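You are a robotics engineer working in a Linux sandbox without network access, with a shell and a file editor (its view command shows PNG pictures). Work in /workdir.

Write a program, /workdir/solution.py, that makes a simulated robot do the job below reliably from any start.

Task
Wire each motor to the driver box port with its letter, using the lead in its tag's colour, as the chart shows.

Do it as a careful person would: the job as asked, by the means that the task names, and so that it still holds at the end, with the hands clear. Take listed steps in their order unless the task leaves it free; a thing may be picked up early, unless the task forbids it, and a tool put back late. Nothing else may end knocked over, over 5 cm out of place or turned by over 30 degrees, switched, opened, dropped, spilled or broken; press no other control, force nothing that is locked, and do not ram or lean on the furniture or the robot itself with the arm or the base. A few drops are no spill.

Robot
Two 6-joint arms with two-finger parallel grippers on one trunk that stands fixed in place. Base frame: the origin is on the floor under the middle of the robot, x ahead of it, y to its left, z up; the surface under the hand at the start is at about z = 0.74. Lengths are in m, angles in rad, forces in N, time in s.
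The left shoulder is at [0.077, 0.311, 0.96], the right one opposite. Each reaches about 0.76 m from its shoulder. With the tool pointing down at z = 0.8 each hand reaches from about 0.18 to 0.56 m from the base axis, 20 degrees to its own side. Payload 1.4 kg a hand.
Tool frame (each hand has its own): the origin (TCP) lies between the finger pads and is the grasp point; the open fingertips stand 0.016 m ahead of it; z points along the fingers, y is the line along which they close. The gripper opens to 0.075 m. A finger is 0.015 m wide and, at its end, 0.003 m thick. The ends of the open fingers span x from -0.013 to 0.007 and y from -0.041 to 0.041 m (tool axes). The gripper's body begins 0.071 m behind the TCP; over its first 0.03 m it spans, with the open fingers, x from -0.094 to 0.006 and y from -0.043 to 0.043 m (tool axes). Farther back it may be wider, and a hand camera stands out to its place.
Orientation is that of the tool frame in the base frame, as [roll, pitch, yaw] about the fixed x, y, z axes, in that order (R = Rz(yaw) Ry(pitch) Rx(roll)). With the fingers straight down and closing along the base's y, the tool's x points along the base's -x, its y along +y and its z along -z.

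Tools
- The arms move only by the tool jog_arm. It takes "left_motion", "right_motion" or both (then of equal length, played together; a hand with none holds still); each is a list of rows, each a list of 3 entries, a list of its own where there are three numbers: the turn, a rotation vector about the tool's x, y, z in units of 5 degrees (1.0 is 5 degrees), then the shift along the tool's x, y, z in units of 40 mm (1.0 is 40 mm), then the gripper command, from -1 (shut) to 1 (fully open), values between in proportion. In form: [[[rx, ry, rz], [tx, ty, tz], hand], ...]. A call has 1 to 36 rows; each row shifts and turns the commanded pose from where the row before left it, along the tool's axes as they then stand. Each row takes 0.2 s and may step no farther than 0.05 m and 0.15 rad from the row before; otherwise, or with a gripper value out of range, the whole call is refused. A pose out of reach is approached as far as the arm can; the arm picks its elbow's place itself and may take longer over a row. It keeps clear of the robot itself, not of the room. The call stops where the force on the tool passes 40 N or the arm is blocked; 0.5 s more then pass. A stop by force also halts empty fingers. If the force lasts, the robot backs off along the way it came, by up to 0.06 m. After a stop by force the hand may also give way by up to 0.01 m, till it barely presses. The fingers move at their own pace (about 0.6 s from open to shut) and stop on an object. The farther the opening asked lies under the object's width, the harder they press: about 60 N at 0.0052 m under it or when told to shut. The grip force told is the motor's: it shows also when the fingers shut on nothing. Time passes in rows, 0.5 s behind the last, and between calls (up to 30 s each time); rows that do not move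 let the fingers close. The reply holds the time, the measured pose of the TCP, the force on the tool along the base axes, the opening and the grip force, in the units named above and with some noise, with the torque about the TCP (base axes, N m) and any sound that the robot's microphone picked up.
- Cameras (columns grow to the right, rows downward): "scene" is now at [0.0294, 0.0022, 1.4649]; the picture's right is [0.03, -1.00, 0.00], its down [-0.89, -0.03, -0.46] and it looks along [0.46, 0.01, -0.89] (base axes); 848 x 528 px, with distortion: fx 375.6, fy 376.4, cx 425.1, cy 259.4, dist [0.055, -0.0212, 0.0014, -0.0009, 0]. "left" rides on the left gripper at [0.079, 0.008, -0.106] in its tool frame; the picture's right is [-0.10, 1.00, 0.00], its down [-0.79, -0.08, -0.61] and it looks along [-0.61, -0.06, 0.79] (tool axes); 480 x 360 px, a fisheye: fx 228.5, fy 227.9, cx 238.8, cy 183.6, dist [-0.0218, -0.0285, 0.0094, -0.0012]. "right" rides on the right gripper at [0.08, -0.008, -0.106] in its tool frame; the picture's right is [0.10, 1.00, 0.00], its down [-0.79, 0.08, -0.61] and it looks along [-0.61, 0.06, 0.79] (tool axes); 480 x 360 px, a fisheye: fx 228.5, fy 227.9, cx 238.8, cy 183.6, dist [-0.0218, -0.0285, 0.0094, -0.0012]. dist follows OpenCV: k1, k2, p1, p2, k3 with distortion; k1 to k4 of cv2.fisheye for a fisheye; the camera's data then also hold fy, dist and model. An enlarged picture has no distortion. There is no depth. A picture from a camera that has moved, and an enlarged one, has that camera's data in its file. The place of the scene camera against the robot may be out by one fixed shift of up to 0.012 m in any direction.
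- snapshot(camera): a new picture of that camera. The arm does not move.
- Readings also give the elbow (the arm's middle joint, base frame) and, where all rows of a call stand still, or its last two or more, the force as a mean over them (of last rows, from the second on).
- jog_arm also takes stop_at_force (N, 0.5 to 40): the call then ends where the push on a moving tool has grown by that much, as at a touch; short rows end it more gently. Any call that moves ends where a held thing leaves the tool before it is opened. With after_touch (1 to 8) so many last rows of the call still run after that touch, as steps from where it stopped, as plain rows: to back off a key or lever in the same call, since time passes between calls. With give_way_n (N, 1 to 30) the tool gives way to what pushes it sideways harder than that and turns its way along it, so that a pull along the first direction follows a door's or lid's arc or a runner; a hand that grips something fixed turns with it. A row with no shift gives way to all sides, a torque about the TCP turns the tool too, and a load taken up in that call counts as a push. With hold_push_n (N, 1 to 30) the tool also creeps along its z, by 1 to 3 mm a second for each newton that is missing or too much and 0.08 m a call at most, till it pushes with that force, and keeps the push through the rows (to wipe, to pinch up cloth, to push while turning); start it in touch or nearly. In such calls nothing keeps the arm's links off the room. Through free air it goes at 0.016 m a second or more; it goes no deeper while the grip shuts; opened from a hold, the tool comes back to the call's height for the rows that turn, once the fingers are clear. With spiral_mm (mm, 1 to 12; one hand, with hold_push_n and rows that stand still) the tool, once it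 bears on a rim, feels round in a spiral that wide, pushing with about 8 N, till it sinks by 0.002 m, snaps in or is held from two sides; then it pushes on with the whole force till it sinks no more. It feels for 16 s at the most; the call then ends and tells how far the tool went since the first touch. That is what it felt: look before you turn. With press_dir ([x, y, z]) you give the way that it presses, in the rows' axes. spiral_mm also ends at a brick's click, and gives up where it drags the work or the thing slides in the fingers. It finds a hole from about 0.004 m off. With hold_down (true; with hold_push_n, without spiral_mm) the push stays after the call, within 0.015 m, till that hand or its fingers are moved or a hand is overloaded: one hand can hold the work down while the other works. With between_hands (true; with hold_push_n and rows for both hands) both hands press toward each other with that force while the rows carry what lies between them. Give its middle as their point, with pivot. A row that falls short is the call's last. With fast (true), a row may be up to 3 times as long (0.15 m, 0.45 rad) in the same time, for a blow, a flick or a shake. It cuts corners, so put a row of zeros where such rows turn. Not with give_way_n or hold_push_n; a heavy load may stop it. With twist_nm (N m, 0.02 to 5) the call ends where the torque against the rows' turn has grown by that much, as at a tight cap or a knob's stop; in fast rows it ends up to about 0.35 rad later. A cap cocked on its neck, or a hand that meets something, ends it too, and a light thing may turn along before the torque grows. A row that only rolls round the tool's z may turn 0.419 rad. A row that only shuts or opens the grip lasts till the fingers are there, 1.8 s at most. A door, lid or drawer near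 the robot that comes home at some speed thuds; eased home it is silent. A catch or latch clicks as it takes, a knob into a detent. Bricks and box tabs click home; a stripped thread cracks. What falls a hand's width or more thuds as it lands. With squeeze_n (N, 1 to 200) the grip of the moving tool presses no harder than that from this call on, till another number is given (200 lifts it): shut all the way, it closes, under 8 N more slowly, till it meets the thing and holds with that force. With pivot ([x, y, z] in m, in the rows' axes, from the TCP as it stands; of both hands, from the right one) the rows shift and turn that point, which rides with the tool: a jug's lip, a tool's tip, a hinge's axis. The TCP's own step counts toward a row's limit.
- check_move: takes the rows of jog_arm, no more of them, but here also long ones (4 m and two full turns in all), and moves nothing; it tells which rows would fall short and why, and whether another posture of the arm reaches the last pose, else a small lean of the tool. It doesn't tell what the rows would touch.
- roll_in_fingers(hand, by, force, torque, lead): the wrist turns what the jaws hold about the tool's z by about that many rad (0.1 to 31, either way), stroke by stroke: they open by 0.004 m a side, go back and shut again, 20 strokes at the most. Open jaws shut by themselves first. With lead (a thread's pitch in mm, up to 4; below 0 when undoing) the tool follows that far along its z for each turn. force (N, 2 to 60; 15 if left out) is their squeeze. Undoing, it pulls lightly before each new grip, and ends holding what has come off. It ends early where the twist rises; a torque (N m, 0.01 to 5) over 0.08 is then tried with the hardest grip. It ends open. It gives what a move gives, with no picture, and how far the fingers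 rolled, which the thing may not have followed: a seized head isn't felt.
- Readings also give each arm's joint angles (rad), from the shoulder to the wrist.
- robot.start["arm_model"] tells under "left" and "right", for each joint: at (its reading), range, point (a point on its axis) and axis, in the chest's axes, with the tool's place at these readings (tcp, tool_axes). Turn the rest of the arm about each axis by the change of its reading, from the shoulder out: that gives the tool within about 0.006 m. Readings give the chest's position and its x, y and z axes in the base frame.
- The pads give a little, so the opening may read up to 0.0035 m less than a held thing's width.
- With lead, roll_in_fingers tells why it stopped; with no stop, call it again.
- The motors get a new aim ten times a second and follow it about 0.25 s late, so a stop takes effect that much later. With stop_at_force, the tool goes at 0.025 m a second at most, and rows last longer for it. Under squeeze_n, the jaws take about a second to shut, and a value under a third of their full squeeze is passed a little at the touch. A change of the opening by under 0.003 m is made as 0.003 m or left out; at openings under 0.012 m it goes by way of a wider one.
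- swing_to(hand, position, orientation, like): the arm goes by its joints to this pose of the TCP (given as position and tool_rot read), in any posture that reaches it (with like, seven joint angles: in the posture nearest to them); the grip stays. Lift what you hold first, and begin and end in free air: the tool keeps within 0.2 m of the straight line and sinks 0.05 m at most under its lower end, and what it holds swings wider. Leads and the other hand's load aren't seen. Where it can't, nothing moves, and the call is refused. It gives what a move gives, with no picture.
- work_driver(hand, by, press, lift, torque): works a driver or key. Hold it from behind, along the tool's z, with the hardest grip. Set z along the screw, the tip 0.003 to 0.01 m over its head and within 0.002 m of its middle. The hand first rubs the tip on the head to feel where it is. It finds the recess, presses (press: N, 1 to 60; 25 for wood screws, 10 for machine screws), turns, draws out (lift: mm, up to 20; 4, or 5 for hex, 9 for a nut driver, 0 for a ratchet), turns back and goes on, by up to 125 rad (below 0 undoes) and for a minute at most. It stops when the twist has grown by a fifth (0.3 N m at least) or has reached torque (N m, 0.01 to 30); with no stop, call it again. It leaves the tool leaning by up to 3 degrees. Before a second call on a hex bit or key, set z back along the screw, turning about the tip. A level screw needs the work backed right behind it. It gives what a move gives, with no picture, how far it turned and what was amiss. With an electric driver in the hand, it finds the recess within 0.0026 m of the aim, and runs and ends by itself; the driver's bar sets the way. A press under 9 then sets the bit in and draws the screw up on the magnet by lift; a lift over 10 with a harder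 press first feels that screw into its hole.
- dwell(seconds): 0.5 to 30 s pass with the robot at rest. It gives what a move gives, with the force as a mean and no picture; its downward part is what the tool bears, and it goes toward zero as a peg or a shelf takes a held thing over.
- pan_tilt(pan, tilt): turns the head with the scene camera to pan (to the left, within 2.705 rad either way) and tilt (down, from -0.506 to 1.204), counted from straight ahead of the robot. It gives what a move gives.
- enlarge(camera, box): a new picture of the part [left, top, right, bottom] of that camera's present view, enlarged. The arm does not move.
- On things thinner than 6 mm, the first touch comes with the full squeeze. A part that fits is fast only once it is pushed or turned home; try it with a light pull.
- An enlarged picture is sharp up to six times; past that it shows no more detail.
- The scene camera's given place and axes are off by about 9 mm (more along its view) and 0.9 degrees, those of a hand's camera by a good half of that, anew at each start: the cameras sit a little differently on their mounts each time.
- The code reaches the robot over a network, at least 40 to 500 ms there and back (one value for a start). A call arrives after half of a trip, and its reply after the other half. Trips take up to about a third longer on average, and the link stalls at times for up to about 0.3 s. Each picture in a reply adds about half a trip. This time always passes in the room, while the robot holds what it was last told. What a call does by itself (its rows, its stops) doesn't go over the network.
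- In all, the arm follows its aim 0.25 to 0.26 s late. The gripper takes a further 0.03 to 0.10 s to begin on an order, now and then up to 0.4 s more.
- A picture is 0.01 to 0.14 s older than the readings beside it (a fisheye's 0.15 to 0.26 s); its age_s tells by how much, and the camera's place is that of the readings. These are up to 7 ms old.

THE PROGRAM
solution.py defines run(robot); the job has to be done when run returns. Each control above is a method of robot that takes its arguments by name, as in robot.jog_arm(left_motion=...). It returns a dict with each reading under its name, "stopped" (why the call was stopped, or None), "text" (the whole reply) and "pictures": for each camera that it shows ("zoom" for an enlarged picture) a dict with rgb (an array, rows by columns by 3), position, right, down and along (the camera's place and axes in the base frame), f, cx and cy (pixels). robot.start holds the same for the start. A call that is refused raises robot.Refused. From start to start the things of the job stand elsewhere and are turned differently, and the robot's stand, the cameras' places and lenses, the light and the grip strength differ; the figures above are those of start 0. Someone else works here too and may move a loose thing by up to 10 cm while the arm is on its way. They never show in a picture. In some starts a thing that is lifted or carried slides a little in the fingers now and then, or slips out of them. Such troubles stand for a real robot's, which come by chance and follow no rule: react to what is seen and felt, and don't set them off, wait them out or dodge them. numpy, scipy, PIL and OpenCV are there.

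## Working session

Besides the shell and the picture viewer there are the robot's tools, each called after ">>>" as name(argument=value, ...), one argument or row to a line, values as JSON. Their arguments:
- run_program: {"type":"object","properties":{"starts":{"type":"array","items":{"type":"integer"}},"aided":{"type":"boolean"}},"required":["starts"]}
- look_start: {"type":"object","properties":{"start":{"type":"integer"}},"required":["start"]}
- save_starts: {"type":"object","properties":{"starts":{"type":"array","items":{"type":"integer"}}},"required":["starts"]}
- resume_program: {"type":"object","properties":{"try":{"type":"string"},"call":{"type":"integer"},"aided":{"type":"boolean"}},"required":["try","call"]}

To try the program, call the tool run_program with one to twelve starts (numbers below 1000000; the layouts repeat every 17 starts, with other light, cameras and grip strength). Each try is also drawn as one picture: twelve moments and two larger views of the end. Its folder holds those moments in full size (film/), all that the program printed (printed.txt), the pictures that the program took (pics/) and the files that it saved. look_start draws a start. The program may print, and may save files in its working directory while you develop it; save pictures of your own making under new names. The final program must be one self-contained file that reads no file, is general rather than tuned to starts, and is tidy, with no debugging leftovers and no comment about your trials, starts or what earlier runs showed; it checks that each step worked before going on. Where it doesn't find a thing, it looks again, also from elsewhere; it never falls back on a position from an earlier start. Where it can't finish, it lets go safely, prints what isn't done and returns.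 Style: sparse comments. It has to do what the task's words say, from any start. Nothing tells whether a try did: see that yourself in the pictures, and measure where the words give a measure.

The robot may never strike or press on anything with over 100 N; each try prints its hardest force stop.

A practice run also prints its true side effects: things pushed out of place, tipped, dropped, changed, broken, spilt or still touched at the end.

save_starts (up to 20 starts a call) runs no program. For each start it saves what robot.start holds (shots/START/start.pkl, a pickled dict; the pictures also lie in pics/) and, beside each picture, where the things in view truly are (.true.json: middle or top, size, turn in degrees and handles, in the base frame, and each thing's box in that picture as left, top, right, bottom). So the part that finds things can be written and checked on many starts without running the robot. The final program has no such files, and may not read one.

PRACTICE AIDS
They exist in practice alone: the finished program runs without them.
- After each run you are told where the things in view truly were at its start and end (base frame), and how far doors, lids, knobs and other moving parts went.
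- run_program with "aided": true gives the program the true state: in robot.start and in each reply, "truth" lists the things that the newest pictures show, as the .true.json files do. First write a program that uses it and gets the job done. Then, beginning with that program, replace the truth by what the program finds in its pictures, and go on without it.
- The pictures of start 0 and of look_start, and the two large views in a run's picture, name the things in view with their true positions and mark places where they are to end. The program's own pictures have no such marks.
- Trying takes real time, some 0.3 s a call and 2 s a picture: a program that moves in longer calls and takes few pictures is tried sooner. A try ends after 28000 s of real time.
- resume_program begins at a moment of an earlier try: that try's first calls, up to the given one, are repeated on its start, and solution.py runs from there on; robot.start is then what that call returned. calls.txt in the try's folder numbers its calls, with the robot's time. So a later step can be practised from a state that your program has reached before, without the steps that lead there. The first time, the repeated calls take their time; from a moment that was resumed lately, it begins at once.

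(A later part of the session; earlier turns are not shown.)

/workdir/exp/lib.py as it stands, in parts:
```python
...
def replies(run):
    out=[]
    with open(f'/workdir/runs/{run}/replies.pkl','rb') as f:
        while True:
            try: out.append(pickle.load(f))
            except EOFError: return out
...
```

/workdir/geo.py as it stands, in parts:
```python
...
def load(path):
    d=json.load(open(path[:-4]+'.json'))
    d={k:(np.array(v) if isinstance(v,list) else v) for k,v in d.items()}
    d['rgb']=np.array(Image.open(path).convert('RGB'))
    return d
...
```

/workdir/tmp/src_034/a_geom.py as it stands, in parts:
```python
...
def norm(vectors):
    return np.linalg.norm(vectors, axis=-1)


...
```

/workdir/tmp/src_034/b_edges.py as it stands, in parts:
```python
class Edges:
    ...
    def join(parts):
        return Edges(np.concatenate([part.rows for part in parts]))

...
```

```bash
cd /workdir && cat src/h_job.py
```

```text
MOST_MOVES = 30  # for one plug
NOSE = np.array([17 * MM, 0, 0])
SEARCH = np.array([(0, 0), (0, 0), (0, 1.2), (0, -1.2), (1.2, 0), (-1.2, 0)]) * MM
ROCKING = np.radians([(3, 0), (0, 3), (-3, 0), (0, -3), (3, 0), (0, 3), (-3, 0), (0, -3), (0, 0)])


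def squared(held):
    """A plug's pose in the tool frame once the fingers have centred and squared it."""
    nose, side = unit(held[:3, 0] * (1, 0, 1)), np.sign(held[:3, 1]) * (0, 1, 0)
    return pose(np.c_[nose, side, np.cross(nose, side)], held[:3, 3] * (1, 0, 1))


class Mating:
    """A held plug and its socket. The fit is tight, so the plug is rocked while it is pushed."""

    def __init__(self, hand, seat, aside):
        self.hand, self.seat, self.aside = hand, seat, aside

    def tool(self, back, rock=(0, 0)):
        nose = pose(turn([0, *rock]), NOSE + (-back, *self.aside))
        return self.seat @ nose @ pose(at=-NOSE) @ inverse(self.hand.held)

    def miss(self):
        return apply(inverse(self.seat) @ self.hand.tool @ self.hand.held, NOSE) - NOSE - (0, *self.aside)

    def push(self, force, rock=(0, 0)):
        return self.hand.pressing(self.tool(3 * MM, rock), force * self.seat[:3, 0], apply(self.seat, NOSE))

    def rock(self, force):
        """Rocks the plug under a push or pull; returns what was heard."""
        ramp = [self.push(share * force) for share in np.linspace(0, 1, 2 + int(abs(force) / 3.5))]
        return self.hand.jog(ramp + [self.push(force, rock) for rock in ROCKING] + ramp[-2::-1], may_stop=True)

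    def holds(self, pull):
        depth = self.miss()[0]
        self.hand.jog([self.push(-pull / 2), self.push(-pull)], may_stop=True)
        note('  pulled', self.miss() * 1000)  #D
        return self.miss()[0] > max(depth - 6 * MM, -0.012)

    def drive_home(self, latched):
        """Returns whether the plug stays in the socket, and whether it was heard to snap; a latched one is silent."""
        self.hand.jog([pose(at=self.hand.lag) @ self.hand.as_read(self.tool(back * MM)) for back in (7, 5, 3)])
        note('  touched', self.miss() * 1000, true(self.hand))  #D
        if np.abs(self.miss()[1:]).max() > 2 * MM and self.miss()[0] < -6 * MM:
            return False, False
        for force in (11, 15, 19, 23):
            snapped = "snap" in self.rock(force)
            note('  pushed', self.miss() * 1000, force, self.hand.strayed and 'stop' or None, true(self.hand), snapped)  #D
            if not self.holds(3):
                return False, False
            if snapped or latched:
                self.hand.jog([self.push(force) for force in (2, 6, 9, 11, 11, 11, 8, 4, 0)], may_stop=True)
                return True, snapped
        for pull in (4, 7):
            self.rock(-pull)
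            if not self.holds(3):
                return False, False
        return True, "snap" in self.rock(15)


class Job:
    def __init__(self, robot):
        self.robot = robot
        self.bench = Bench(robot)
        self.hands = [Hand(robot, side) for side in ("left", "right")]
        self.planner = Planner(self.bench, self.hands)
        self.latest = None

    def prepare(self):
        for hand in self.hands:
            hand.park()
        if not self.bench.look_anew():
            raise Setback("the driver box and the motors were not found")
        for hand in self.hands:
            for y in (0.15, 0.1, 0.2):
                hand.order = FULL_OPENING
                hand.move(self.bench.rig @ pose(leaning(0, 0.2), (-0.16, hand.sign * y, 0.125)))
                if hand.find_fingers() and self.see_rig(hand, hand.sign * y, reach=0.045):
                    break
            hand.park()

    def fit_rig(self, hand, view, guess, leeway, **stages):
        """Fits the rig in a hand's view, leaving out what plugs cover."""
        bench, unmasked = self.bench, view.blocked.copy()
        plugs = [guess @ inverse(bench.rig) @ bench.seat(y) for lead in bench.leads for y in lead.seated + lead.stuck]
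        for plug in plugs + ([] if hand.held is None else [hand.tool @ hand.held]):
            block(view, apply(plug, np.r_[corners(PLUG_BODY), corners(PLUG_CONE)]), 0.7 * MM)
        fit = fit_model(view, bench.model, guess, leeway, **stages)
        view.blocked = unmasked
        return fit

    def see_rig(self, hand, y, reach=0.0):
        """Learns where the hand truly is from its view of the rig around y; returns that view."""
        rig = self.bench.rig
        if reach:
            view = hand.look()
            edges = self.bench.model(self.bench.local(view.eye))[0][0]
            edges, toward = edges.pick(np.abs(edges.points[:, 1] - y) < 0.14), unit(apply(rig, (0, y, 0.03)) - view.eye)
            slides = [slide_model(view, edges, "white", turned_about(view.eye, toward * roll) @ rig, reach)
                      for roll in np.radians(np.arange(-10, 11, 2.5))]
            fits = [self.fit_rig(hand, view, guess, [0.015] * 3 + [0.05] * 3, stages=(4, 3, 3, 2, 1.4, 1, 1))
                    for _, guess in sorted(slides, key=lambda slide: -slide[0])[:2]]
            fit = max(fits, key=lambda fit: fit.share)
            note(' wide rig %.2f %d' % (fit.share, fit.support))  #D
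            if fit.share < 0.42:
                return None
            hand.learn(rig @ inverse(fit.frame) @ hand.tool)
        view = hand.look_closely(apply(rig, (0, y, 0.03)), 0.06)
        fit = self.fit_rig(hand, view, rig, [0.005] * 3 + [0.015] * 3, stages=(3, 2, 2, 1.4, 1, 1))
        note(' rig %.2f %d' % (fit.share, fit.support), 'moved at socket', (apply(inverse(rig) @ fit.frame, (0, y, SOCKET_Z)) - (0, y, SOCKET_Z)) * 1000)  #D
        if fit.share < 0.38 or fit.support < 25:
            return view if reach else None
        view.camera = rig @ inverse(fit.frame) @ view.camera
        hand.learn(rig @ inverse(fit.frame) @ hand.tool)
        note('  offset', hand.offset * 1000, np.degrees(turn_of(hand.skew)))  #D
        return view

    def see_held(self, hand, colour, view=None):
        """Finds how the plug lies in the fingers."""
        plug, leeway = hand.tool @ squared(hand.held), [0.003, 0.001, 0.003, 0.04, 0.1, 0.005]
        view = (view or hand.look_closely(plug[:3, 3], 0.028)).only(colour)
        fits = [fit_model(view, PlugModel(colour), plug, leeway, stages) for stages in ((1.4, 1, 1), (3, 2, 1.4, 1, 1))]
        fit = max(fits, key=lambda fit: fit.share - 0.6 * gap(fit.frame, plug)[1])
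        if fit.share < 0.75 or fit.support < 14:
            note('  held fit poor %.2f %d' % (fit.share, fit.support))  #D
            view = hand.look_closely(plug[:3, 3], 0.03).only(colour)
            guesses = [plug @ pose(turn([0, pitch, 0]), (0, 0, z)) for pitch in np.radians(np.arange(-40, 41, 10))
                       for z in (0, -4 * MM, 4 * MM, -8 * MM)]
            fit = fit_plug(view, colour, guesses, [0.005, 0.002, 0.005, 0.05, 0.2, 0.005])
        note('  held', show(plug_grasp(40) @ inverse(hand.tool) @ fit.frame), '%.2f %d' % (fit.share, fit.support), hand.opening)  #D
        if fit.share < 0.6 or fit.support < 12 or not 0.0132 < hand.opening < 0.019:
            raise Setback(f"the {colour} plug is not in the fingers as it should be")
        hand.held = inverse(hand.tool) @ fit.frame

    def take(self, hand, grasp, plug, colour):
        def tool_on(plug):
            roll, pitch = np.clip(np.arcsin(plug[2, :2])[::-1] * (1, -1), (-0.12, -0.12), (0.12, 0.35))
            return flat(*plug[:3, 3], heading(plug)) @ pose(turn([roll, pitch, 0])) @ grasp

        hand.order = PICK_OPENING
        hand.move(*hand.round_body(plug), lifted(plug @ grasp, 0.1), lifted(plug @ grasp, 0.04))
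        fit = plug_near(hand.look_closely(plug[:3, 3], 0.055).only(colour), colour, plug)
        if fit is None:
            raise Setback(f"the {colour} plug is not where it was seen")
        note(' seen', show(inverse(plug) @ fit.frame), '%.2f %.2f' % (fit.share, fit.agreement))  #D
        hand.creep(lifted(tool_on(fit.frame), 0.016))
        for _ in range(4):
            plug = fit.frame
            view = hand.look_closely(plug[:3, 3], 0.03).only(colour)
            fit = fit_plug(view, colour, [plug], [0.005] * 3 + [0.08, 0.08, 0.1])
            if fit.share < 0.55 or fit.share + fit.agreement < 1.2:
                raise Setback(f"the {colour} plug is no longer between the fingers")
            tool = tool_on(fit.frame)
            miss = fit.frame[:3, :3].T @ (apply(hand.tool, APEX) - apply(tool, APEX))
            note(' plug %.2f %.2f' % (fit.share, fit.agreement), eul(fit.frame), 'miss', miss * 1000)  #D
            if np.all(np.abs(miss) < np.array([2.5, 4.5, 2]) * MM):
                break
            hand.creep(tool, 2 * MM)
        if np.abs(miss).max() > 7 * MM:
            raise Setback(f"the fingers do not get around the {colour} plug")
        hand.set_opening(0.0)
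        hand.held = squared(inverse(hand.tool) @ fit.frame)

    def see_both(self, hand, colour, y, reach):
        """Finds the socket and the held plug, and checks that the fingers leave the plug's front free."""
        view = self.see_rig(hand, y, reach) or self.see_rig(hand, y, 0.035)
        if view is None:
            raise Setback("the socket is not to be seen")
        self.see_held(hand, colour, view)
        apex, *front = apply(inverse(hand.held), np.array([APEX, (-0.008, 0, 0.016), (-0.036, 0, -0.017)]))
        front_covered = max(point[0] for point in front) > PLUG_BODY[1, 0] - MM
        if front_covered or apex[0] < PLUG_BODY[0, 0] - 2 * MM or apex[2] > 2 * MM:
            raise Setback(f"the {colour} plug is held badly")
        note('  place', show(inverse(self.bench.seat(y)) @ hand.tool @ hand.held), true(hand))  #D

    def line_up(self, mating, colour, y):
        """Brings the plug's nose up to the socket's mouth in short steps, looking after each."""
        hand = mating.hand
        self.see_both(hand, colour, y, 0.025)
        hand.creep(mating.tool(0.028))
        hand.creep(mating.tool(0.02))
        self.see_both(hand, colour, y, 0.0)
        for back in np.array([16.5, 14.5, 13, 12, 11.2, 10.5, 10, 9.5]) * MM:
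            hand.creep(mating.tool(back))
            if back < 15 * MM:
                self.see_rig(hand, y)
            note('  near', mating.miss() * 1000, show(inverse(mating.seat) @ hand.tool @ hand.held), true(hand))  #D
            if mating.miss()[0] > -12 * MM and np.abs(mating.miss()[1:]).max() < 0.6 * MM:
                break

    def insert(self, hand, lead, y, started):
        for aside in SEARCH:
            mating = Mating(hand, self.bench.seat(y), aside)
            if started:
                self.see_rig(hand, y, 0.025)
            else:
                self.line_up(mating, lead.colour, y)
            stays, snapped = mating.drive_home(latched=started and y in lead.snapped)
            lead.snapped.discard(y)
            if snapped:
                lead.snapped.add(y)
            if stays:
                hand.jog([pose(at=hand.lag) @ hand.sensed], may_stop=True)
                return
            hand.move(mating.tool(0.04), speed=0.1)
            started = False
        raise Setback(f"the {lead.colour} plug did not go into its socket")

    def let_go(self, hand):
        hand.set_opening(0.028)
        hand.held = None
        hand.move(pose(at=self.bench.rig[:3, :3] @ (-0.008, 0, 0.045)) @ hand.tool, speed=0.12)

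    def carry(self, lead, hand, grasp, plug, way, socket):
        """Takes a plug along the way and into the socket; with no socket, lays it down."""
        note('CARRY', lead.colour, hand.side, socket, *(show(inverse(self.bench.rig) @ stop) for stop in [plug] + way))  #D
        REC.colour = lead.colour  #D
        lead.misses += 1
        self.take(hand, grasp, plug, lead.colour)
        if way:
            hand.move(lifted(hand.tool, 0.025), speed=0.12)
            self.see_held(hand, lead.colour)
            hand.move(*(stop @ inverse(hand.held) for stop in way[:len(way) - (socket is None)]), speed=0.16)
        lead.misses = 0
        if socket is None:
            hand.move(way[-1] @ inverse(hand.held), speed=0.03, may_stop=True)
        else:
            self.insert(hand, lead, socket, started=not way)
        self.let_go(hand)

    def tow(self, lead, hand, grip, way, _):
        """Takes the lead by its cable and pulls it along the way."""
        note('TOW', lead.colour, hand.side, *(show(inverse(self.bench.rig) @ stop) for stop in [grip] + way[::3] + way[-1:]))  #D
        lead.misses += 1
        hand.order = PICK_OPENING
        hand.move(*hand.round_body(grip), lifted(grip, 0.11), lifted(grip, 0.035))
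        tip = apply(grip, APEX)
        view = hand.look_closely(tip, 0.05)
        self.bench.hide_rig(view)
        near = [frame[:3, 3] for frame in strands(coloured_points(view, lead.colour, TABLE_Z + CABLE_RADIUS))
                if abs(frame[:3, 0] @ grip[:3, 1]) < 0.4]
        if distances(tip, near) > 0.035:
            raise Setback(f"the {lead.colour} cable is not where it was seen")
        cable = min(near, key=lambda point: norm(point - tip))
        note(' cable', (cable - tip) * 1000)  #D
        grip = pose(at=(cable - tip) * (1, 1, 0)) @ grip
        room = min(distances(cable, without_specks(coloured_points(view, colour, cable[2])))
                   for colour in COLOURS if colour != lead.colour)
        hand.order = float(np.clip(2 * room - 0.01, 0.016, PICK_OPENING))
        hand.move(lifted(grip, 0.016), speed=0.1)
        hand.move(lifted(grip, -0.011), speed=0.015, may_stop=True)
        hand.move(lifted(grip, hand.tool[2, 3] - grip[2, 3] - 4 * MM), may_stop=True)
        hand.set_opening(CABLE_RADIUS)  # shut all the way, the fingers would crush the cable
        note(' gripped', hand.opening, show(inverse(grip) @ hand.tool), hand.squeeze)  #D
        hand.held = pose(at=APEX)
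        if hand.squeeze < 3:
            raise Setback(f"the fingers missed the {lead.colour} cable")
        hand.move(*way, speed=0.14)
        lead.misses = 0
        self.let_go(hand)

    def put_down(self, hand):
        """After a setback: lays whatever the hand holds on the table and lets go."""
        x, y, _ = self.bench.local(apply(hand.tool, APEX))
        back = min(0.0, LANE - x) if abs(y) < RIG_END + 0.03 and x < 0.02 else 0.0
        hand.move(pose(at=self.bench.rig[:3, :3] @ (back, 0, 0)) @ hand.tool, speed=0.1)
        hand.move(lifted(hand.tool, TABLE_Z + 4 * MM - apply(hand.tool, APEX)[2]), speed=0.1)
        self.let_go(hand)

    def step(self, lead):
        """Brings one lead a step further."""
        lead.moves += 1
        move = self.planner.next_move(lead)
        if move is None:
            self.bench.look_anew()
            raise Setback(f"the {lead.colour} lead is out of sight or reach")
        (self.carry if isinstance(move, Carry) else self.tow)(*move)

    def urgency(self, lead):
        """Orders the leads so that no loose plug is covered by another's cable.

        Those that change sides go to their ports first, then to their motors, the upper one first. A lead that
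        has got into the lane before the sockets is dealt with before others are drawn over it.
        """
        x, y, _ = self.bench.local(lead.points).T
        in_lane = np.sum((x < 0) & (np.abs(y) < RIG_END - 0.05)) > 0.3 * len(x)
        if lead.changes_side is None and len(y):
            lead.changes_side = np.median(y) * lead.motor < 0
        if lead.changes_side:
            stage = 4 if lead.seated else 1 if in_lane else 3
        else:
            stage = 0 if lead.seated else 2 if in_lane else 5
        return lead.setbacks // 6 + lead.moves // 18, not lead.stuck, stage, lead is not self.latest

    def clear_away(self):
        """Leaves both hands empty and out of the head camera's way."""
        for hand in self.hands:
            if hand.held is not None:
                with suppress(Setback):
                    self.put_down(hand)
            if hand.held is not None:
                hand.set_opening(PICK_OPENING)
                hand.held = None
            with suppress(self.robot.Refused):
                hand.park()

    def work(self):
        for _ in range(70):
            self.bench.survey()
            checkpoint(self)  #D
            if LIMIT and REC.t > LIMIT: return  #D
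            todo = [lead for lead in self.bench.leads if lead.empty and lead.moves < MOST_MOVES]
            if not todo:
                return
            lead = self.latest = min(todo, key=self.urgency)
            try:
                self.step(lead)
                lead.setbacks = 0
            except Exception as setback:
                lead.setbacks += 1
                note('SETBACK', setback, '' if isinstance(setback, Setback) else __import__('traceback').format_exc())  #D
                print("Trying again:", setback)
                if STRICT: return  #D
            self.clear_away()


def run(robot):
    robot = Recorder(robot)  #D
    job = Job(robot)
    robot.job = job  #D
    try:
        job.prepare()
        job.work()
    except Exception as setback:
        note('SETBACK', setback, __import__('traceback').format_exc())  #D
        print("Not done:", setback)
        job.clear_away()
    for lead in job.bench.leads:
        if lead.empty:
            print(f"Not done: motor {lead.letter} is not wired to port {lead.letter} with the {lead.colour} lead.")
```

```bash
cd /workdir && cat src/f_bench.py src/0_head.py; cat build.sh final.sh; ls runs/040_start694 runs/040_start694/p | head -60
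```

```text
TABLE_Z = 0.74
HEAD_POSES = ((0.0, 1.03), (0.25, 0.95), (-0.25, 0.95), (0.0, 0.8))
TABLE_HALVES = [grid((-0.3, 0.32), ys, [0]) for ys in ((-0.06, 0.66), (-0.66, 0.06))]


class Lead:
    """One connection to make: its two sockets, by their y on the rig, and what was last seen of its lead."""

    def __init__(self, colour, letter, motor, port):
        self.colour, self.letter, self.motor, self.port = colour, letter, motor, port
        self.snapped, self.pushed_again, self.seated, self.stuck = set(), set(), [], []
        self.plugs, self.points = [], np.zeros((0, 3))
        self.changes_side = None
        self.moves = self.setbacks = self.misses = self.asides = self.untangles = 0

    @property
    def in_sight(self):
        return len(self.points) > 100

    @property
    def empty(self):
        return [y for y in sorted((self.motor, self.port), reverse=True) if y not in self.seated]


class Bench:
    """The table as the head camera shows it. The rig's place in that picture defines the true frame."""

    def __init__(self, robot):
        self.robot = robot
        self.rig, self.leads = None, []
        self.head_turns = 0

    def picture(self, points=None):
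        if points is None:
            view = View(self.robot.snapshot(camera="scene")["pictures"]["scene"])
        else:
            view = View(self.robot.enlarge(camera="scene", box=pixel_box(self.lens, points))["pictures"]["zoom"])
        view.camera = self.correction @ view.camera
        return view

    def find_rig(self, pan, tilt):
        self.robot.pan_tilt(pan=pan, tilt=tilt)
        self.correction = np.eye(4)
        self.lens = self.picture()
        leeway = [0.02] * 5 + [0.05]
        guess = box_candidates(self.lens, TABLE_Z)[0]
        view = self.picture(apply(guess, grid((-0.03, 0.1), (-0.28, 0.28), (0, 0.07))))
        fit = fit_model(view, RigModel(), guess, leeway)
        ports, motors, colours = read_labels(view, fit.frame)
        model = RigModel(ports)
        fit = fit_model(view, model, fit.frame, leeway)
        note('rig', show(fit.frame), '%.2f %d' % (fit.share, fit.support), ports, motors, colours)  #D
        if fit.share < 0.55:
            return False
        if self.rig is None:
            self.rig, self.model = flat(*fit.frame[:2, 3], TABLE_Z, heading(fit.frame)), model
            self.leads = [Lead(colour, letter, y, PORT_Y[ports.index(letter)])
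                          for colour, letter, y in zip(colours, motors, MOTOR_Y)]
        self.correction = self.rig @ inverse(fit.frame)
        self.lens.camera = self.correction @ self.lens.camera
        return True

    def look_anew(self):
        """Turns the head to its next pose that shows the rig."""
        for _ in HEAD_POSES:
            self.head_turns += 1
            if self.find_rig(*HEAD_POSES[(self.head_turns - 1) % len(HEAD_POSES)]):
                return True
        return False

    def seat(self, y):
        return self.rig @ pose(at=(-PLUG_BODY[1, 0], y, SOCKET_Z))

    def local(self, points):
        return apply(inverse(self.rig), points)

    def solids(self):
        """Boxes in the rig's frame: the rig and the plugs that sit in it, with the start of their cables."""
        stub = np.array([(-50, -8, 25), (0, 8, 42)]) * MM
        return np.array(list(RIG_SOLIDS) + [at_y(stub, y) for lead in self.leads for y in lead.seated + lead.stuck])

    def hide_rig(self, view):
        for solid in self.solids():
            block(view, apply(self.rig, corners(solid)), 1.5 * MM)

    def hide_chart(self, view):
        """Blocks the large pale things in the view; returns the part of the table that they cover."""
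        pale = ((view.layer("white") > 1.3 * GREY) & (view.blocked < 0.01)).astype(np.uint8)
        pale = cv2.morphologyEx(pale, cv2.MORPH_CLOSE, np.ones((17, 17), np.uint8))
        pale = cv2.morphologyEx(pale, cv2.MORPH_OPEN, np.ones((19, 19), np.uint8))
        view.blocked[cv2.dilate(pale, np.ones((5, 5), np.uint8)) > 0] = 1
        rows, columns = np.nonzero(pale[::5, ::5])
        points = on_level(view, 5 * np.c_[columns, rows], TABLE_Z) if len(rows) else np.zeros((0, 3))
        return points[self.local(points)[:, 0] > BOX[1, 0] - 0.02]

    def survey(self):
        self.views = [self.picture(apply(self.rig, half)) for half in TABLE_HALVES]
        for lead in self.leads:
            taken = [y for y in (lead.motor, lead.port) if self.shows_plug(lead.colour, self.seat(y))]
            home = [y for y in taken if self.is_home(lead, y, wired=len(taken) == 2)]
            if len(home) > len(lead.seated):
                lead.moves = 0
            lead.seated, lead.stuck = home, [y for y in taken if y not in home]
        for view in self.views:
            self.hide_rig(view)
        self.chart = cKDTree(np.concatenate([self.hide_chart(view) for view in self.views])[:, :2])
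        for lead in self.leads:
            points = np.concatenate([coloured_points(view.only(lead.colour), lead.colour, TABLE_Z + CABLE_RADIUS)
                                     for view in self.views])
            lead.points, lead.plugs = without_specks(points[self.local(points)[:, 0] < 0.3]), []

    def view_of(self, frame):
        return min(self.views, key=lambda view: norm(view.project(frame[:3, 3]) - view.size / 2))

    def shows_plug(self, colour, plug):
        view = self.view_of(plug)
        top = apply(plug, grid(np.arange(-9, 8, 2) * MM, (-4 * MM, 0, 4 * MM), [PLUG_BODY[1, 2]]))
        share = sample(view.tint(colour), view.project(top)).mean()
        if 0.2 < share < 0.9: note('seated?', colour, share)  #D
        return share > 0.5

    def is_home(self, lead, y, wired):
        """Whether a plug is all the way in its socket. Once its lead is wired, it should also sit straight."""
        view = self.view_of(self.seat(y))
        rig = fit_model(view, self.model, self.rig, [0.002] * 3 + [0.005] * 3, stages=(1.4, 1)).frame
        seat = rig @ inverse(self.rig) @ self.seat(y)
        leeway = [0.005, 0.003, 0.0003, 0.02, 0.02, 0.15]
        fit = fit_plug(view.only(lead.colour), lead.colour, [seat @ pose(at=(-2 * MM, 0, 0))], leeway)
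        plug = inverse(seat) @ fit.frame
        note('short', lead.colour, y, show(plug), fit.share)  #D
        askew = wired and y not in lead.pushed_again and abs(heading(plug)) > np.radians(4.5)
        return -plug[0, 3] < (2.0 if y in lead.snapped else 1.4) * MM and not askew

    def find_plugs(self, lead):
        leeway = [0.01, 0.01, 0.0005, 0.02, 0.02, 0.2]
        fits = [fit for view in self.views for fit in find_plugs(view.only(lead.colour), lead.colour, TABLE_Z, leeway)]
        lead.plugs = []
        for fit in sorted(fits, key=lambda fit: -fit.votes):
            if len(lead.plugs) < len(lead.empty) and all(gap(fit.frame, plug)[0] > 0.011 for plug in lead.plugs):
                lead.plugs.append(flat(*fit.frame[:2, 3], TABLE_Z + PLUG_BODY[1, 2], heading(fit.frame)))
                note('plug', lead.colour, show(inverse(self.rig) @ fit.frame), '%.2f %.2f' % (fit.share, fit.agreement))  #D

    def others(self, lead):
        return np.concatenate([other.points for other in self.leads if other is not lead])

    def distance_to_rig(self, points):
        solids, local = self.solids(), self.local(points)[:, None]
        return norm(np.maximum(np.maximum(solids[:, 0] - local, local - solids[:, 1]), 0)).min(1)

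    def clearance(self, points):
        """How near each point comes to the rig, its plugs or the chart."""
        return np.minimum(self.distance_to_rig(points), self.chart.query(points[:, :2])[0] - 0.008)

    def hides(self, points, eye):
        return hidden_by(self.solids(), self.local(points), self.local(eye), -3 * MM).any()
"""Wires each motor to the driver box port with its letter, using the lead in its tag's colour."""
import copy
import itertools
from collections import namedtuple
from contextlib import suppress

import cv2
import numpy as np
from scipy.ndimage import gaussian_filter1d
from scipy.sparse.csgraph import connected_components
from scipy.spatial import ConvexHull, cKDTree
from scipy.spatial.transform import Rotation
#!/bin/bash
# build.sh [python statements or extra files]: debug build of src + exp/dbg.py into solution.py
cd /workdir
python3 - "$@" <<'PY'
import sys,glob,os
parts=[open(f).read().strip('\n') if os.path.exists(f) else f for f in sorted(glob.glob('src/*.py'))+['exp/dbg.py']+sys.argv[1:]]
open('solution.py','w').write('\n\n\n'.join(parts)+'\n')
PY
python3 -m py_compile solution.py
#!/bin/bash
# final.sh [out]: src without the debug lines, as one file
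cd /workdir
python3 - "${1:-solution.py}" <<'PY'
import sys,glob
parts=[''.join(l for l in open(f) if not l.rstrip().endswith('#D')).strip('\n') for f in sorted(glob.glob('src/*.py'))]
open(sys.argv[1],'w').write('\n\n\n'.join(parts)+'\n')
PY
python3 -m py_compile "${1:-solution.py}"
runs/040_start694:
calls.txt
ck
film
film.png
log.txt
p
pics
printed.txt
replies.pkl
solution.py

runs/040_start694/p:
0004_scene.jpg
0005_scene.jpg
0007_left.jpg
0008_left.jpg
0009_left.jpg
0012_right.jpg
0013_right.jpg
0014_right.jpg
0016_scene.jpg
0017_scene.jpg
0020_right.jpg
0029_scene.jpg
0030_scene.jpg
0033_left.jpg
0042_scene.jpg
0043_scene.jpg
0048_right.jpg
0058_scene.jpg
0059_scene.jpg
0062_right.jpg
0064_right.jpg
0069_right.jpg
0074_right.jpg
0079_right.jpg
0085_scene.jpg
0086_scene.jpg
0089_right.jpg
0091_right.jpg
0096_right.jpg
0101_right.jpg
0106_right.jpg
0112_scene.jpg
0113_scene.jpg
0116_right.jpg
0118_right.jpg
0123_right.jpg
0128_right.jpg
0133_right.jpg
0139_scene.jpg
0140_scene.jpg
0143_right.jpg
0145_right.jpg
0150_right.jpg
0155_right.jpg
0160_right.jpg
0166_scene.jpg
0167_scene.jpg
```

```bash
cd /workdir && sed -n 40,66p runs/040_start694/calls.txt | cut -c1-260; cat exp/dbg.py
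```

```text
40 59.8 s jog_arm
41 62.5 s jog_arm
42 62.7 s enlarge
43 62.9 s enlarge
44 64.8 s check_move
45 66.7 s check_move
46 66.8 s check_move
47 68.8 s jog_arm
48 69.0 s enlarge
49 70.4 s jog_arm
50 73.2 s jog_arm
51 74.1 s jog_arm
52 75.2 s jog_arm
53 76.4 s jog_arm
54 77.7 s jog_arm
55 78.7 s jog_arm
56 80.4 s jog_arm
57 82.2 s jog_arm
58 82.4 s enlarge
59 82.6 s enlarge
60 85.1 s check_move
61 87.9 s jog_arm
62 88.1 s enlarge
63 89.7 s jog_arm
64 89.9 s enlarge
65 91.5 s jog_arm
66 92.3 s jog_arm
import pickle, os, time, copy
np.set_printoptions(precision=1,suppress=True,linewidth=200)
LOG=open('log.txt','w')
REC=None; FILM=False; STRICT=False; LIMIT=0
def note(*a): print('[%d %.0fs]'%((REC.n,REC.t) if REC else (0,0)),*a,file=LOG,flush=True)
def show(T): return '%s %s'%(T[:3,3]*1000,np.degrees(Rotation.from_matrix(T[:3,:3]).as_euler('xyz')))
class Recorder:
    def __init__(self,robot,n=0):
        global REC
        self.robot,self.n,self.start,self.Refused=robot,n,robot.start,robot.Refused; self.f=open('replies.pkl','wb'); REC=self; self.job=None; self.truth=[]; self.colour=''; self.t=0
    def __getattr__(self,name):
        fn=getattr(self.robot,name)
        def call(**kw):
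            self.n+=1
            r=fn(**kw)
            if name=='check_move':
                if 'fall short' in r['text']: note('check',r['text'][:160])
                return r
            self.t=r.get('time_s',self.t); self.truth=r.get('truth') or []
            aims={h.side:(h.aim.copy(),h.tool) for h in self.job.hands} if self.job else None
            pickle.dump((self.n,name,kw,dict({k:v for k,v in r.items() if k not in('pictures',)},cams={k:{a:b for a,b in p.items() if a!='rgb'} for k,p in (r.get('pictures') or {}).items()}),aims),self.f); self.f.flush()
            for k,p in (r.get('pictures') or {}).items():
                os.makedirs('p',exist_ok=True); cv2.imwrite('p/%04d_%s.jpg'%(self.n,kw.get('camera',k)),p['rgb'][...,::-1],[1,92])
            extra=[l for l in r['text'].split('\n') if l.split(':')[0] not in KNOWN and 'joints allow' not in l]
            if extra and name!='enlarge' and name!='snapshot': note('   SAYS',extra)
            return r
        return call
KNOWN={'stops so far','time_s','chest position','chest axes','head pan, tilt','truth'}|{s+'_'+k for s in('left','right') for k in ('position','tool_rot','contact_force','mean force','ft_torque','gripper_width','grip_force','joint angles','elbow')}
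def freeze(o,memo):
    if isinstance(o,cKDTree): return o
    if isinstance(o,Recorder): return ('__robot__',)
    if type(o).__module__==Hand.__module__ and not isinstance(o,Exception):
        if id(o) in memo: return ('__ref__',id(o))
        memo.add(id(o))
        d={k:v for k,v in vars(o).items()}
        if isinstance(o,View): d.update(rgb=np.zeros((2,2,3),'f4'),layers={},blocked=np.zeros((2,2),'f4'))
        if 'reply' in d: d['reply']={k:v for k,v in d['reply'].items() if k!='pictures'}
        return ('__obj__',type(o).__name__,{k:freeze(v,memo) for k,v in d.items()},id(o))
    if isinstance(o,dict): return {k:freeze(v,memo) for k,v in o.items()}
    if isinstance(o,list): return [freeze(v,memo) for v in o]
    return o
def thaw(o,robot,memo):
    if isinstance(o,tuple) and o and isinstance(o[0],str):
        if o[0]=='__robot__': return robot
        if o[0]=='__ref__': return memo[o[1]]
        if o[0]=='__obj__':
            x=memo[o[3]]=object.__new__(globals()[o[1]]); x.__dict__.update({k:thaw(v,robot,memo) for k,v in o[2].items()}); return x
    if isinstance(o,dict): return {k:thaw(v,robot,memo) for k,v in o.items()}
    if isinstance(o,list): return [thaw(v,robot,memo) for v in o]
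    return o
def checkpoint(job,tag=''):
    os.makedirs('ck',exist_ok=True); pickle.dump(freeze(job,set()),open('ck/%d.pkl'%REC.n,'wb')); note('CHECKPOINT',REC.n,tag)
def restore(robot,run,n):
    rec=Recorder(robot,n); rec.job=thaw(pickle.load(open('/workdir/runs/%s/ck/%d.pkl'%(run,n),'rb')),rec,{}); return rec.job
def eul(T): return np.degrees(Rotation.from_matrix(T[:3,:3]).as_euler('xyz'))
def true(hand):
    ps=[x for x in REC.truth if x['name']==REC.colour+' plug']
    if not ps: return ''
    p=min(ps,key=lambda x:norm(np.array(x['centre'])-hand.sensed[:3,3])); return 'TRUE %s %s %s'%(np.array(p['centre'])*1000,p.get('yaw'),p.get('tilt'))
```

```bash
cd /workdir && cat > exp/t50.py <<'EOF'
import sys,pickle,numpy as np
from scipy.spatial.transform import Rotation as R
np.set_printoptions(precision=1,suppress=True,linewidth=220)
run,side,a,b=sys.argv[1],sys.argv[2],int(sys.argv[3]),int(sys.argv[4])
f=open('runs/%s/replies.pkl'%run,'rb'); L=[]
while True:
    try: L.append(pickle.load(f))
    except EOFError: break
for i,(n,name,kw,r,aims) in enumerate(L[:-1]):
    if not a<=n<=b or name!='jog_arm' or side+'_motion' not in kw: continue
    aim=L[i+1][4][side][0]
    s=np.array(r[side+'_position']); rot=R.from_euler('xyz',r[side+'_tool_rot']).as_matrix()
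    print(n,len(kw[side+'_motion']),'aim',aim[:3,3]*1000,'s-aim',(s-aim[:3,3])*1000,np.degrees(R.from_matrix(rot@aim[:3,:3].T).as_rotvec()),'F',np.array(r[side+'_contact_force']),'q',np.degrees(r[side+'_joint angles']),r['stopped'],[l for l in r['text'].split('\n') if 'joints allow' in l])
EOF
python3 exp/t50.py 040_start694 right 1 90
```

```text
2 12 aim [ 200. -530. 1000.] s-aim [ 0.   2.  -0.4] [-0.2 -0.  -0. ] F [-1.   3.7 -3.6] q [-59.6  -4.3   0.  103.2  72.   75.4 -58.5] None ["right joints allow a turn about the tool's z of: [3.316, -1.047]"]
11 10 aim [ 306.3 -160.4  865. ] s-aim [-3.1 -1.9  0.4] [0.2 0.1 0.3] F [-3.5 -3.5 -0.1] q [ 28.4   6.4   0.  123.8  39.6  95.2  27.7] None ["right joints allow a turn about the tool's z of: [1.571, -2.618]"]
15 12 aim [ 192.1 -524.3  996.9] s-aim [0.6 0.7 1.7] [-0.2  0.1 -0.1] F [ 0.3  2.7 -1. ] q [-59.1  -4.7   0.  103.7  72.9  77.9 -56.7] None ["right joints allow a turn about the tool's z of: [3.316, -1.047]"]
19 11 aim [ 419.6 -318.5  787.9] s-aim [0.7 1.4 2.9] [ 0.2 -0.4  0.4] F [-3.2 -1.2  2.2] q [ -2.9  29.8   0.  111.6  26.   91.6   8. ] None ["right joints allow a turn about the tool's z of: [1.92, -2.269]"]
21 3 aim [ 421.7 -311.9  768.9] s-aim [0.8 1.8 2.6] [ 0.2 -0.3  0.3] F [-1.  -0.7  1.7] q [ -1.9  32.9   0.  112.1  22.6  91.8   9.1] None ["right joints allow a turn about the tool's z of: [1.92, -2.269]"]
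22 11 aim [ 421.7 -311.9  741.9] s-aim [ 0.5  1.5 12.9] [ 0.2 -0.3  0.3] F [-3.  -0.5  8.7] q [ -1.9  35.3   0.  112.8  19.4  91.8   9.1] None ["right joints allow a turn about the tool's z of: [1.92, -2.269]"]
23 1 aim [ 421.7 -311.9  750.8] s-aim [0.8 2.  4.7] [ 0.2 -0.3  0.3] F [ 4.6 -0.1  0. ] q [ -1.8  35.2   0.  112.8  19.5  91.8   9.1] None ["right joints allow a turn about the tool's z of: [1.92, -2.269]"]
24 1 aim [ 421.7 -311.9  750.8] s-aim [2.  2.7 4.1] [ 0.6 -0.5  0.2] F [ 0.7 -0.8  2.3] q [ -1.9  35.5   0.  112.5  19.4  91.4   9.2] None ["right joints allow a turn about the tool's z of: [1.92, -2.269]"]
25 8 aim [ 350.3 -309.4  755.9] s-aim [-0.5  0.8 -0.3] [0.2 0.3 0.2] F [ 3.3  0.  -2.2] q [ -2.   24.5   0.  131.9  11.6  90.9   4.9] None ["right joints allow a turn about the tool's z of: [2.094, -2.269]"]
26 1 aim [ 350.3 -309.4  755.9] s-aim [-2.4 -8.3 -0.3] [-2.1  0.5  0.1] F [ 1.  -2.6  0.1] q [ -2.3  24.4   0.  132.   11.7  93.2   4.3] None ["right joints allow a turn about the tool's z of: [2.094, -2.269]"]
27 4 aim [ 339.9 -317.7  800.6] s-aim [-1.3  2.2 -0.8] [0.4 0.2 0.2] F [ 2.   0.  -2.3] q [ -2.2  15.    0.  131.5  21.9  92.8   4.3] None ["right joints allow a turn about the tool's z of: [2.094, -2.269]"]
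28 9 aim [ 192.1 -524.3  996.9] s-aim [0.9 0.2 1.2] [-0.3  0.5  0.2] F [-1.3  5.7 -4.8] q [-58.8  -4.4   0.  103.6  72.9  78.3 -56.8] None ["right joints allow a turn about the tool's z of: [3.316, -1.047]"]
47 7 aim [ 275.8 -469.5  787.9] s-aim [1.9 0.6 1.7] [ 0.  -0.3  0.1] F [-0.2 -0.8  3.1] q [-37.3  15.4   0.  134.1  18.9  84.7 -24.4] None ["right joints allow a turn about the tool's z of: [2.618, -1.571]"]
49 3 aim [ 280.8 -455.2  768.9] s-aim [1.6 0.4 1.6] [ 0.1 -0.3  0. ] F [ 0.4 -0.4  4.1] q [-34.4  18.3   0.  136.4  13.5  85.2 -21.5] None ["right joints allow a turn about the tool's z of: [2.618, -1.745]"]
50 11 aim [ 280.8 -455.2  741.9] s-aim [ 1.5  0.5 25.2] [ 0.2 -0.4  0.1] F [ 0.5 -1.8  2.2] q [-34.4  19.    0.  136.5  12.8  85.1 -21.5] None ["right joints allow a turn about the tool's z of: [2.618, -1.745]"]
51 1 aim [ 280.8 -455.2  763.1] s-aim [-1.2  1.5 21.7] [ 0.5  0.1 -0.1] F [-0.6  1.3 -4. ] q [-34.6  15.4   0.  135.7  17.7  85.1 -21.5] None ["right joints allow a turn about the tool's z of: [2.618, -1.745]"]
52 1 aim [ 280.8 -455.2  763.1] s-aim [-0.7  2.3 21.4] [0.4 0.1 0.1] F [ 0.3 -0.7 -1.6] q [-34.4  15.4   0.  135.7  17.7  85.2 -21.5] None ["right joints allow a turn about the tool's z of: [2.618, -1.745]"]
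53 3 aim [ 280.1 -452.9  784.5] s-aim [-1.4  1.3 21.5] [0.2 0.3 0. ] F [ 0.  -0.7 -1.9] q [-34.3  11.5   0.  134.1  23.5  85.1 -21.4] None ["right joints allow a turn about the tool's z of: [2.618, -1.745]"]
54 3 aim [ 278.7 -451.6  756.9] s-aim [-0.5  0.2 25.4] [-0.  -0.1 -0.1] F [-0.3  0.3  4.4] q [-34.4  15.6   0.  136.2  17.3  85.1 -21.5] None ["right joints allow a turn about the tool's z of: [2.618, -1.745]"]
55 1 aim [ 278.7 -451.6  756.9] s-aim [ 0.3  0.1 25.1] [-0.2 -0.3 -0. ] F [ 0.3 -0.2  1.1] q [-34.3  15.6   0.  136.3  16.9  85.1 -21.4] None ["right joints allow a turn about the tool's z of: [2.618, -1.745]"]
56 5 aim [ 271.  -451.5  827. ] s-aim [-0.   1.5 20.9] [ 0.2  0.5 -0.1] F [-2.   3.5 -2. ] q [-34.9   4.    0.  131.   34.3  85.1 -22. ] None ["right joints allow a turn about the tool's z of: [2.618, -1.745]"]
57 6 aim [ 192.1 -524.3  996.9] s-aim [-0.7  1.2 23.9] [-0.1  0.2  0.2] F [-0.8  4.7 -3.3] q [-59.2  -4.1   0.   98.1  78.2  78.  -57.1] None ["right joints allow a turn about the tool's z of: [3.316, -1.047]"]
61 11 aim [ 463.6 -321.   793.7] s-aim [ 2.   0.8 27.8] [-0.2 -0.1 -0. ] F [ 1.2 -0.9  2.9] q [ -9.4  23.3   0.  119.    9.3  64.8 -37.6] None ["right joints allow a turn about the tool's z of: [2.793, -1.396]"]
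63 4 aim [ 464.9 -309.1  768.1] s-aim [-0.3  0.2 25.5] [-0.5  0.3 -0. ] F [-0.2  0.1  0.9] q [ -9.2  27.9   0.  120.7   3.2  61.6 -36.6] None ["right joints allow a turn about the tool's z of: [2.793, -1.396]"]
65 4 aim [ 464.9 -311.4  740.4] s-aim [ 0.9  2.5 25.4] [-0.1 -0.1  0.3] F [-5.6  0.6  3.4] q [ -9.3  32.7   0.  121.5  -2.4  61.5 -36.7] None ["right joints allow a turn about the tool's z of: [2.793, -1.396]"]
66 1 aim [ 464.1 -313.2  740.4] s-aim [ 1.4  1.6 25. ] [-0.2 -0.1  0.1] F [ 1.   0.8 -0.5] q [ -9.6  32.7   0.  121.7  -2.6  61.4 -36.9] None ["right joints allow a turn about the tool's z of: [2.793, -1.396]"]
67 1 aim [ 463.5 -312.9  740.4] s-aim [ 2.   1.4 24.9] [-0.1 -0.2  0.2] F [ 1.2  0.1 -0.2] q [ -9.6  32.8   0.  121.7  -2.6  61.4 -36.9] None ["right joints allow a turn about the tool's z of: [2.793, -1.396]"]
68 1 aim [ 462.8 -312.7  740.4] s-aim [ 1.3  1.3 24.4] [-0.2 -0.1  0.2] F [ 6.3  0.5 -4.1] q [ -9.7  32.7   0.  121.9  -2.7  61.4 -37. ] None ["right joints allow a turn about the tool's z of: [2.793, -1.396]"]
70 1 aim [ 463.2 -316.3  741.4] s-aim [ 0.5  1.7 23. ] [-0.2  0.2  0.3] F [ 0.   0.9 -1.2] q [-10.1  32.7   0.  121.9  -2.5  61.3 -37.4] None ["right joints allow a turn about the tool's z of: [2.793, -1.396]"]
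71 1 aim [ 463.8 -316.6  741.4] s-aim [-0.2  1.2 22.8] [-0.2  0.1  0.2] F [-1.   0.4 -0.2] q [-10.2  32.8   0.  121.9  -2.5  61.3 -37.5] None ["right joints allow a turn about the tool's z of: [2.793, -1.396]"]
72 1 aim [ 464.6 -316.3  741.4] s-aim [ 0.   0.9 23.5] [-0.3  0.   0.2] F [-1.4  0.3  0.6] q [-10.2  32.8   0.  121.7  -2.4  61.3 -37.4] None ["right joints allow a turn about the tool's z of: [2.793, -1.396]"]
73 1 aim [ 464.6 -316.   741.4] s-aim [ 0.   0.6 23.5] [-0.3 -0.   0.2] F [-1.8  0.4  0. ] q [-10.2  32.8   0.  121.7  -2.4  61.3 -37.4] None ["right joints allow a turn about the tool's z of: [2.793, -1.396]"]
75 1 aim [ 464.5 -315.4  741.2] s-aim [ 0.2  0.5 23.7] [-0.2  0.   0.4] F [-0.9  0.9  0.9] q [-10.1  32.8   0.  121.7  -2.4  61.3 -37.4] None ["right joints allow a turn about the tool's z of: [2.793, -1.396]"]
76 1 aim [ 464.5 -315.2  741.2] s-aim [ 0.2  0.3 23.7] [-0.2  0.   0.4] F [-0.5  0.8  0.1] q [-10.1  32.8   0.  121.7  -2.4  61.3 -37.4] None ["right joints allow a turn about the tool's z of: [2.793, -1.396]"]
77 1 aim [ 464.4 -315.1  741.2] s-aim [ 0.3  0.2 23.7] [-0.2  0.   0.4] F [-1.1  0.2  0. ] q [-10.1  32.8   0.  121.7  -2.4  61.3 -37.4] None ["right joints allow a turn about the tool's z of: [2.793, -1.396]"]
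78 1 aim [ 464.3 -314.9  741.2] s-aim [ 0.5 -0.1 24. ] [-0.2  0.   0.4] F [-1.   0.1 -1.5] q [-10.1  32.7   0.  121.7  -2.4  61.3 -37.4] None ["right joints allow a turn about the tool's z of: [2.793, -1.396]"]
80 1 aim [ 464.1 -314.3  741.6] s-aim [ 0.5 -0.5 23.3] [-0.3  0.1  0.2] F [ 0.1 -0.3  1.4] q [-10.1  32.8   0.  121.7  -2.4  61.3 -37.4] None ["right joints allow a turn about the tool's z of: [2.793, -1.396]"]
81 1 aim [ 464.1 -313.9  741.6] s-aim [ 0.4  0.5 23.6] [-0.1  0.1  0.3] F [ 3.8 -1.9 -4.2] q [ -9.9  32.7   0.  121.7  -2.4  61.3 -37.3] None ["right joints allow a turn about the tool's z of: [2.793, -1.396]"]
82 1 aim [ 464.1 -314.5  741.6] s-aim [ 0.2  0.7 23.2] [-0.1  0.1  0.3] F [ 0.4 -0.3 -0.4] q [-10.   32.8   0.  121.7  -2.4  61.3 -37.3] None ["right joints allow a turn about the tool's z of: [2.793, -1.396]"]
83 1 aim [ 464.3 -314.9  741.6] s-aim [ 0.1  0.4 23.2] [-0.1  0.1  0.2] F [ 0.1  0.5 -0.4] q [-10.1  32.8   0.  121.7  -2.4  61.3 -37.4] None ["right joints allow a turn about the tool's z of: [2.793, -1.396]"]
84 12 aim [ 192.1 -524.3  996.9] s-aim [ 2.1  3.8 21.8] [-0.  -0.2  0.3] F [ 0.5  2.9 -1.4] q [-58.7  -4.6   0.   99.   77.5  77.5 -56.7] None ["right joints allow a turn about the tool's z of: [3.316, -1.047]"]
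88 11 aim [ 463.6 -321.   793.7] s-aim [ 0.5 -0.2 25.4] [-0.2  0.1 -0.2] F [ 0.2 -0.5  2.3] q [ -9.6  23.4   0.  119.5   8.8  64.8 -37.5] None ["right joints allow a turn about the tool's z of: [2.793, -1.396]"]
90 4 aim [ 465.  -308.7  768.1] s-aim [ 1.   0.7 24.7] [-0.5 -0.4 -0.1] F [-1.6 -0.2  2.5] q [ -9.   27.9   0.  121.3   1.8  61.7 -36.3] None ["right joints allow a turn about the tool's z of: [2.793, -1.396]"]
```

```bash
cd /workdir && python3 - <<'EOF'
import pickle
f=open('runs/040_start694/replies.pkl','rb')
while True:
    n,name,kw,r,aims=pickle.load(f)
    if n in(49,50): print(n,{k:v for k,v in r.items() if k not in('truth','text','cams')},'\n','\n'.join(l for l in r['text'].split('\n') if not l.startswith('truth')))
    if n>51: break
EOF
cat > exp/t51.py <<'EOF'
import sys,pickle,glob,numpy as np
from scipy.spatial.transform import Rotation as R
np.set_printoptions(precision=1,suppress=True,linewidth=220)
allr=[]
for p in sys.argv[1:]:
  for d in sorted(glob.glob('runs/%s*/replies.pkl'%p)):
    f=open(d,'rb'); L=[]
    while True:
        try: L.append(pickle.load(f))
        except Exception: break
    v=[]
    for i,(n,name,kw,r,aims) in enumerate(L[:-1]):
        for side in('left','right'):
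            if name!='jog_arm' or side+'_motion' not in kw or L[i+1][4] is None: continue
            aim=L[i+1][4][side][0]
            if aim[2,3]<0.98: continue
            s=np.array(r[side+'_position']); rot=R.from_euler('xyz',r[side+'_tool_rot']).as_matrix()
            v.append((np.linalg.norm(s-aim[:3,3])*1000,np.degrees(R.from_matrix(rot@aim[:3,:3].T).magnitude())))
    if v:
        v=np.array(v); allr.append(v)
        if v[:,0].max()>7 or v[:,1].max()>1.5: print(d.split('/')[1],len(v),np.median(v,0),v.max(0))
a=np.concatenate(allr); print(len(allr),len(a),np.percentile(a,[50,90,99,100],axis=0).T)
EOF
python3 exp/t51.py 02 03 040
```

```text
49 {'stopped': None, 'time_s': 70.4, 'left_position': [0.1888, 0.5287, 1.0015], 'left_tool_rot': [-3.084, 0.351, 3.119], 'left_contact_force': [-0.4, -0.4, -0.8], 'left_ft_torque': [0.04, 0.02, 0.03], 'left_gripper_width': 0.0284, 'left_grip_force': 0.1, 'left_joint angles': [-1.127, -0.052, 0.0, 1.773, 1.328, 1.227, -1.145], 'left_elbow': [0.0629, 0.3061, 1.2241], 'right_position': [0.2824, -0.4548, 0.7705], 'right_tool_rot': [3.14, 0.221, 2.925], 'right_contact_force': [0.4, -0.4, 4.1], 'right_ft_torque': [0.1, 0.06, 0.02], 'right_gripper_width': 0.032, 'right_grip_force': 0.0, 'right_joint angles': [-0.6, 0.319, 0.0, 2.381, 0.236, 1.487, -0.375], 'right_elbow': [0.1451, -0.3579, 1.211], "right joints allow a turn about the tool's z of": [2.618, -1.745], 'chest position': [-0.0001, -0.0001, 0.96], 'chest axes': [[1.0, 0.0, 0.0], [0.0, 1.0, 0.0], [0.0, 0.0, 1.0]], 'head pan, tilt': [0.0, 1.03]} 
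 time_s: 70.4
left_position: [0.1888, 0.5287, 1.0015]
left_tool_rot: [-3.084, 0.351, 3.119]
left_contact_force: [-0.4, -0.4, -0.8]
left_ft_torque: [0.04, 0.02, 0.03]
left_gripper_width: 0.0284
left_grip_force: 0.1
left_joint angles: [-1.127, -0.052, 0.0, 1.773, 1.328, 1.227, -1.145]
left_elbow: [0.0629, 0.3061, 1.2241]
right_position: [0.2824, -0.4548, 0.7705]
right_tool_rot: [3.14, 0.221, 2.925]
right_contact_force: [0.4, -0.4, 4.1]
right_ft_torque: [0.1, 0.06, 0.02]
right_gripper_width: 0.032
right_grip_force: 0.0
right_joint angles: [-0.6, 0.319, 0.0, 2.381, 0.236, 1.487, -0.375]
right_elbow: [0.1451, -0.3579, 1.211]
right joints allow a turn about the tool's z of: [2.618, -1.745]
chest position: [-0.0001, -0.0001, 0.96]
chest axes: [[1.0, 0.0, 0.0], [0.0, 1.0, 0.0], [0.0, 0.0, 1.0]]
head pan, tilt: [0.0, 1.03]
50 {'stopped': None, 'time_s': 73.2, 'left_position': [0.1888, 0.5288, 1.0015], 'left_tool_rot': [-3.084, 0.351, 3.119], 'left_contact_force': [-0.5, -1.2, -0.4], 'left_ft_torque': [0.05, -0.01, 0.03], 'left_gripper_width': 0.0284, 'left_grip_force': 0.1, 'left_joint angles': [-1.127, -0.052, 0.0, 1.773, 1.328, 1.227, -1.145], 'left_elbow': [0.0629, 0.3061, 1.2241], 'right_position': [0.2823, -0.4547, 0.7671], 'right_tool_rot': [3.138, 0.222, 2.925], 'right_contact_force': [0.5, -1.8, 2.2], 'right_ft_torque': [0.03, 0.01, 0.04], 'right_gripper_width': 0.032, 'right_grip_force': 0.1, 'right_joint angles': [-0.6, 0.332, 0.0, 2.382, 0.223, 1.485, -0.375], 'right_elbow': [0.147, -0.3601, 1.21], "right joints allow a turn about the tool's z of": [2.618, -1.745], 'chest position': [-0.0001, -0.0001, 0.96], 'chest axes': [[1.0, 0.0, 0.0], [0.0, 1.0, 0.0], [0.0, 0.0, 1.0]], 'head pan, tilt': [0.0, 1.03]} 
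 time_s: 73.2
left_position: [0.1888, 0.5288, 1.0015]
left_tool_rot: [-3.084, 0.351, 3.119]
left_contact_force: [-0.5, -1.2, -0.4]
left_ft_torque: [0.05, -0.01, 0.03]
left_gripper_width: 0.0284
left_grip_force: 0.1
left_joint angles: [-1.127, -0.052, 0.0, 1.773, 1.328, 1.227, -1.145]
left_elbow: [0.0629, 0.3061, 1.2241]
right_position: [0.2823, -0.4547, 0.7671]
right_tool_rot: [3.138, 0.222, 2.925]
right_contact_force: [0.5, -1.8, 2.2]
right_ft_torque: [0.03, 0.01, 0.04]
right_gripper_width: 0.032
right_grip_force: 0.1
right_joint angles: [-0.6, 0.332, 0.0, 2.382, 0.223, 1.485, -0.375]
right_elbow: [0.147, -0.3601, 1.21]
right joints allow a turn about the tool's z of: [2.618, -1.745]
chest position: [-0.0001, -0.0001, 0.96]
chest axes: [[1.0, 0.0, 0.0], [0.0, 1.0, 0.0], [0.0, 0.0, 1.0]]
head pan, tilt: [0.0, 1.03]
020_start0 26 [3.1 0.6] [661.6  50.3]
020_start1 44 [84.5  6.9] [752.1  67.2]
020_start2 40 [25.2  4.4] [763.8  49. ]
020_start3 27 [2.7 0.6] [752.1  52.5]
020_start4 79 [499.7  47.4] [786.1 172.4]
020_start5 32 [29.9  5. ] [659.4  86.1]
021_start2 1 [447.8  22.8] [447.8  22.8]
023_start1 19 [2.8 0.3] [7.1 0.9]
023_start10 39 [2.8 0.4] [280.1  10.6]
023_start2 16 [2.7 0.5] [308.7  20.6]
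030_start108 53 [4.8 0.4] [24.3  5.5]
030_start115 29 [1.7 0.4] [7.7 0.7]
031_start227 32 [3.4 0.4] [8.4 0.7]
040_start686 25 [2.6 0.4] [7.6 1. ]
040_start693 19 [2.7 0.4] [7.3 0.7]
040_start694 56 [23.7  0.5] [32.5  1.1]
126 2805 [[  2.2   5.6 659.1 786.1]
 [  0.4   0.7  51.6 172.4]]
```

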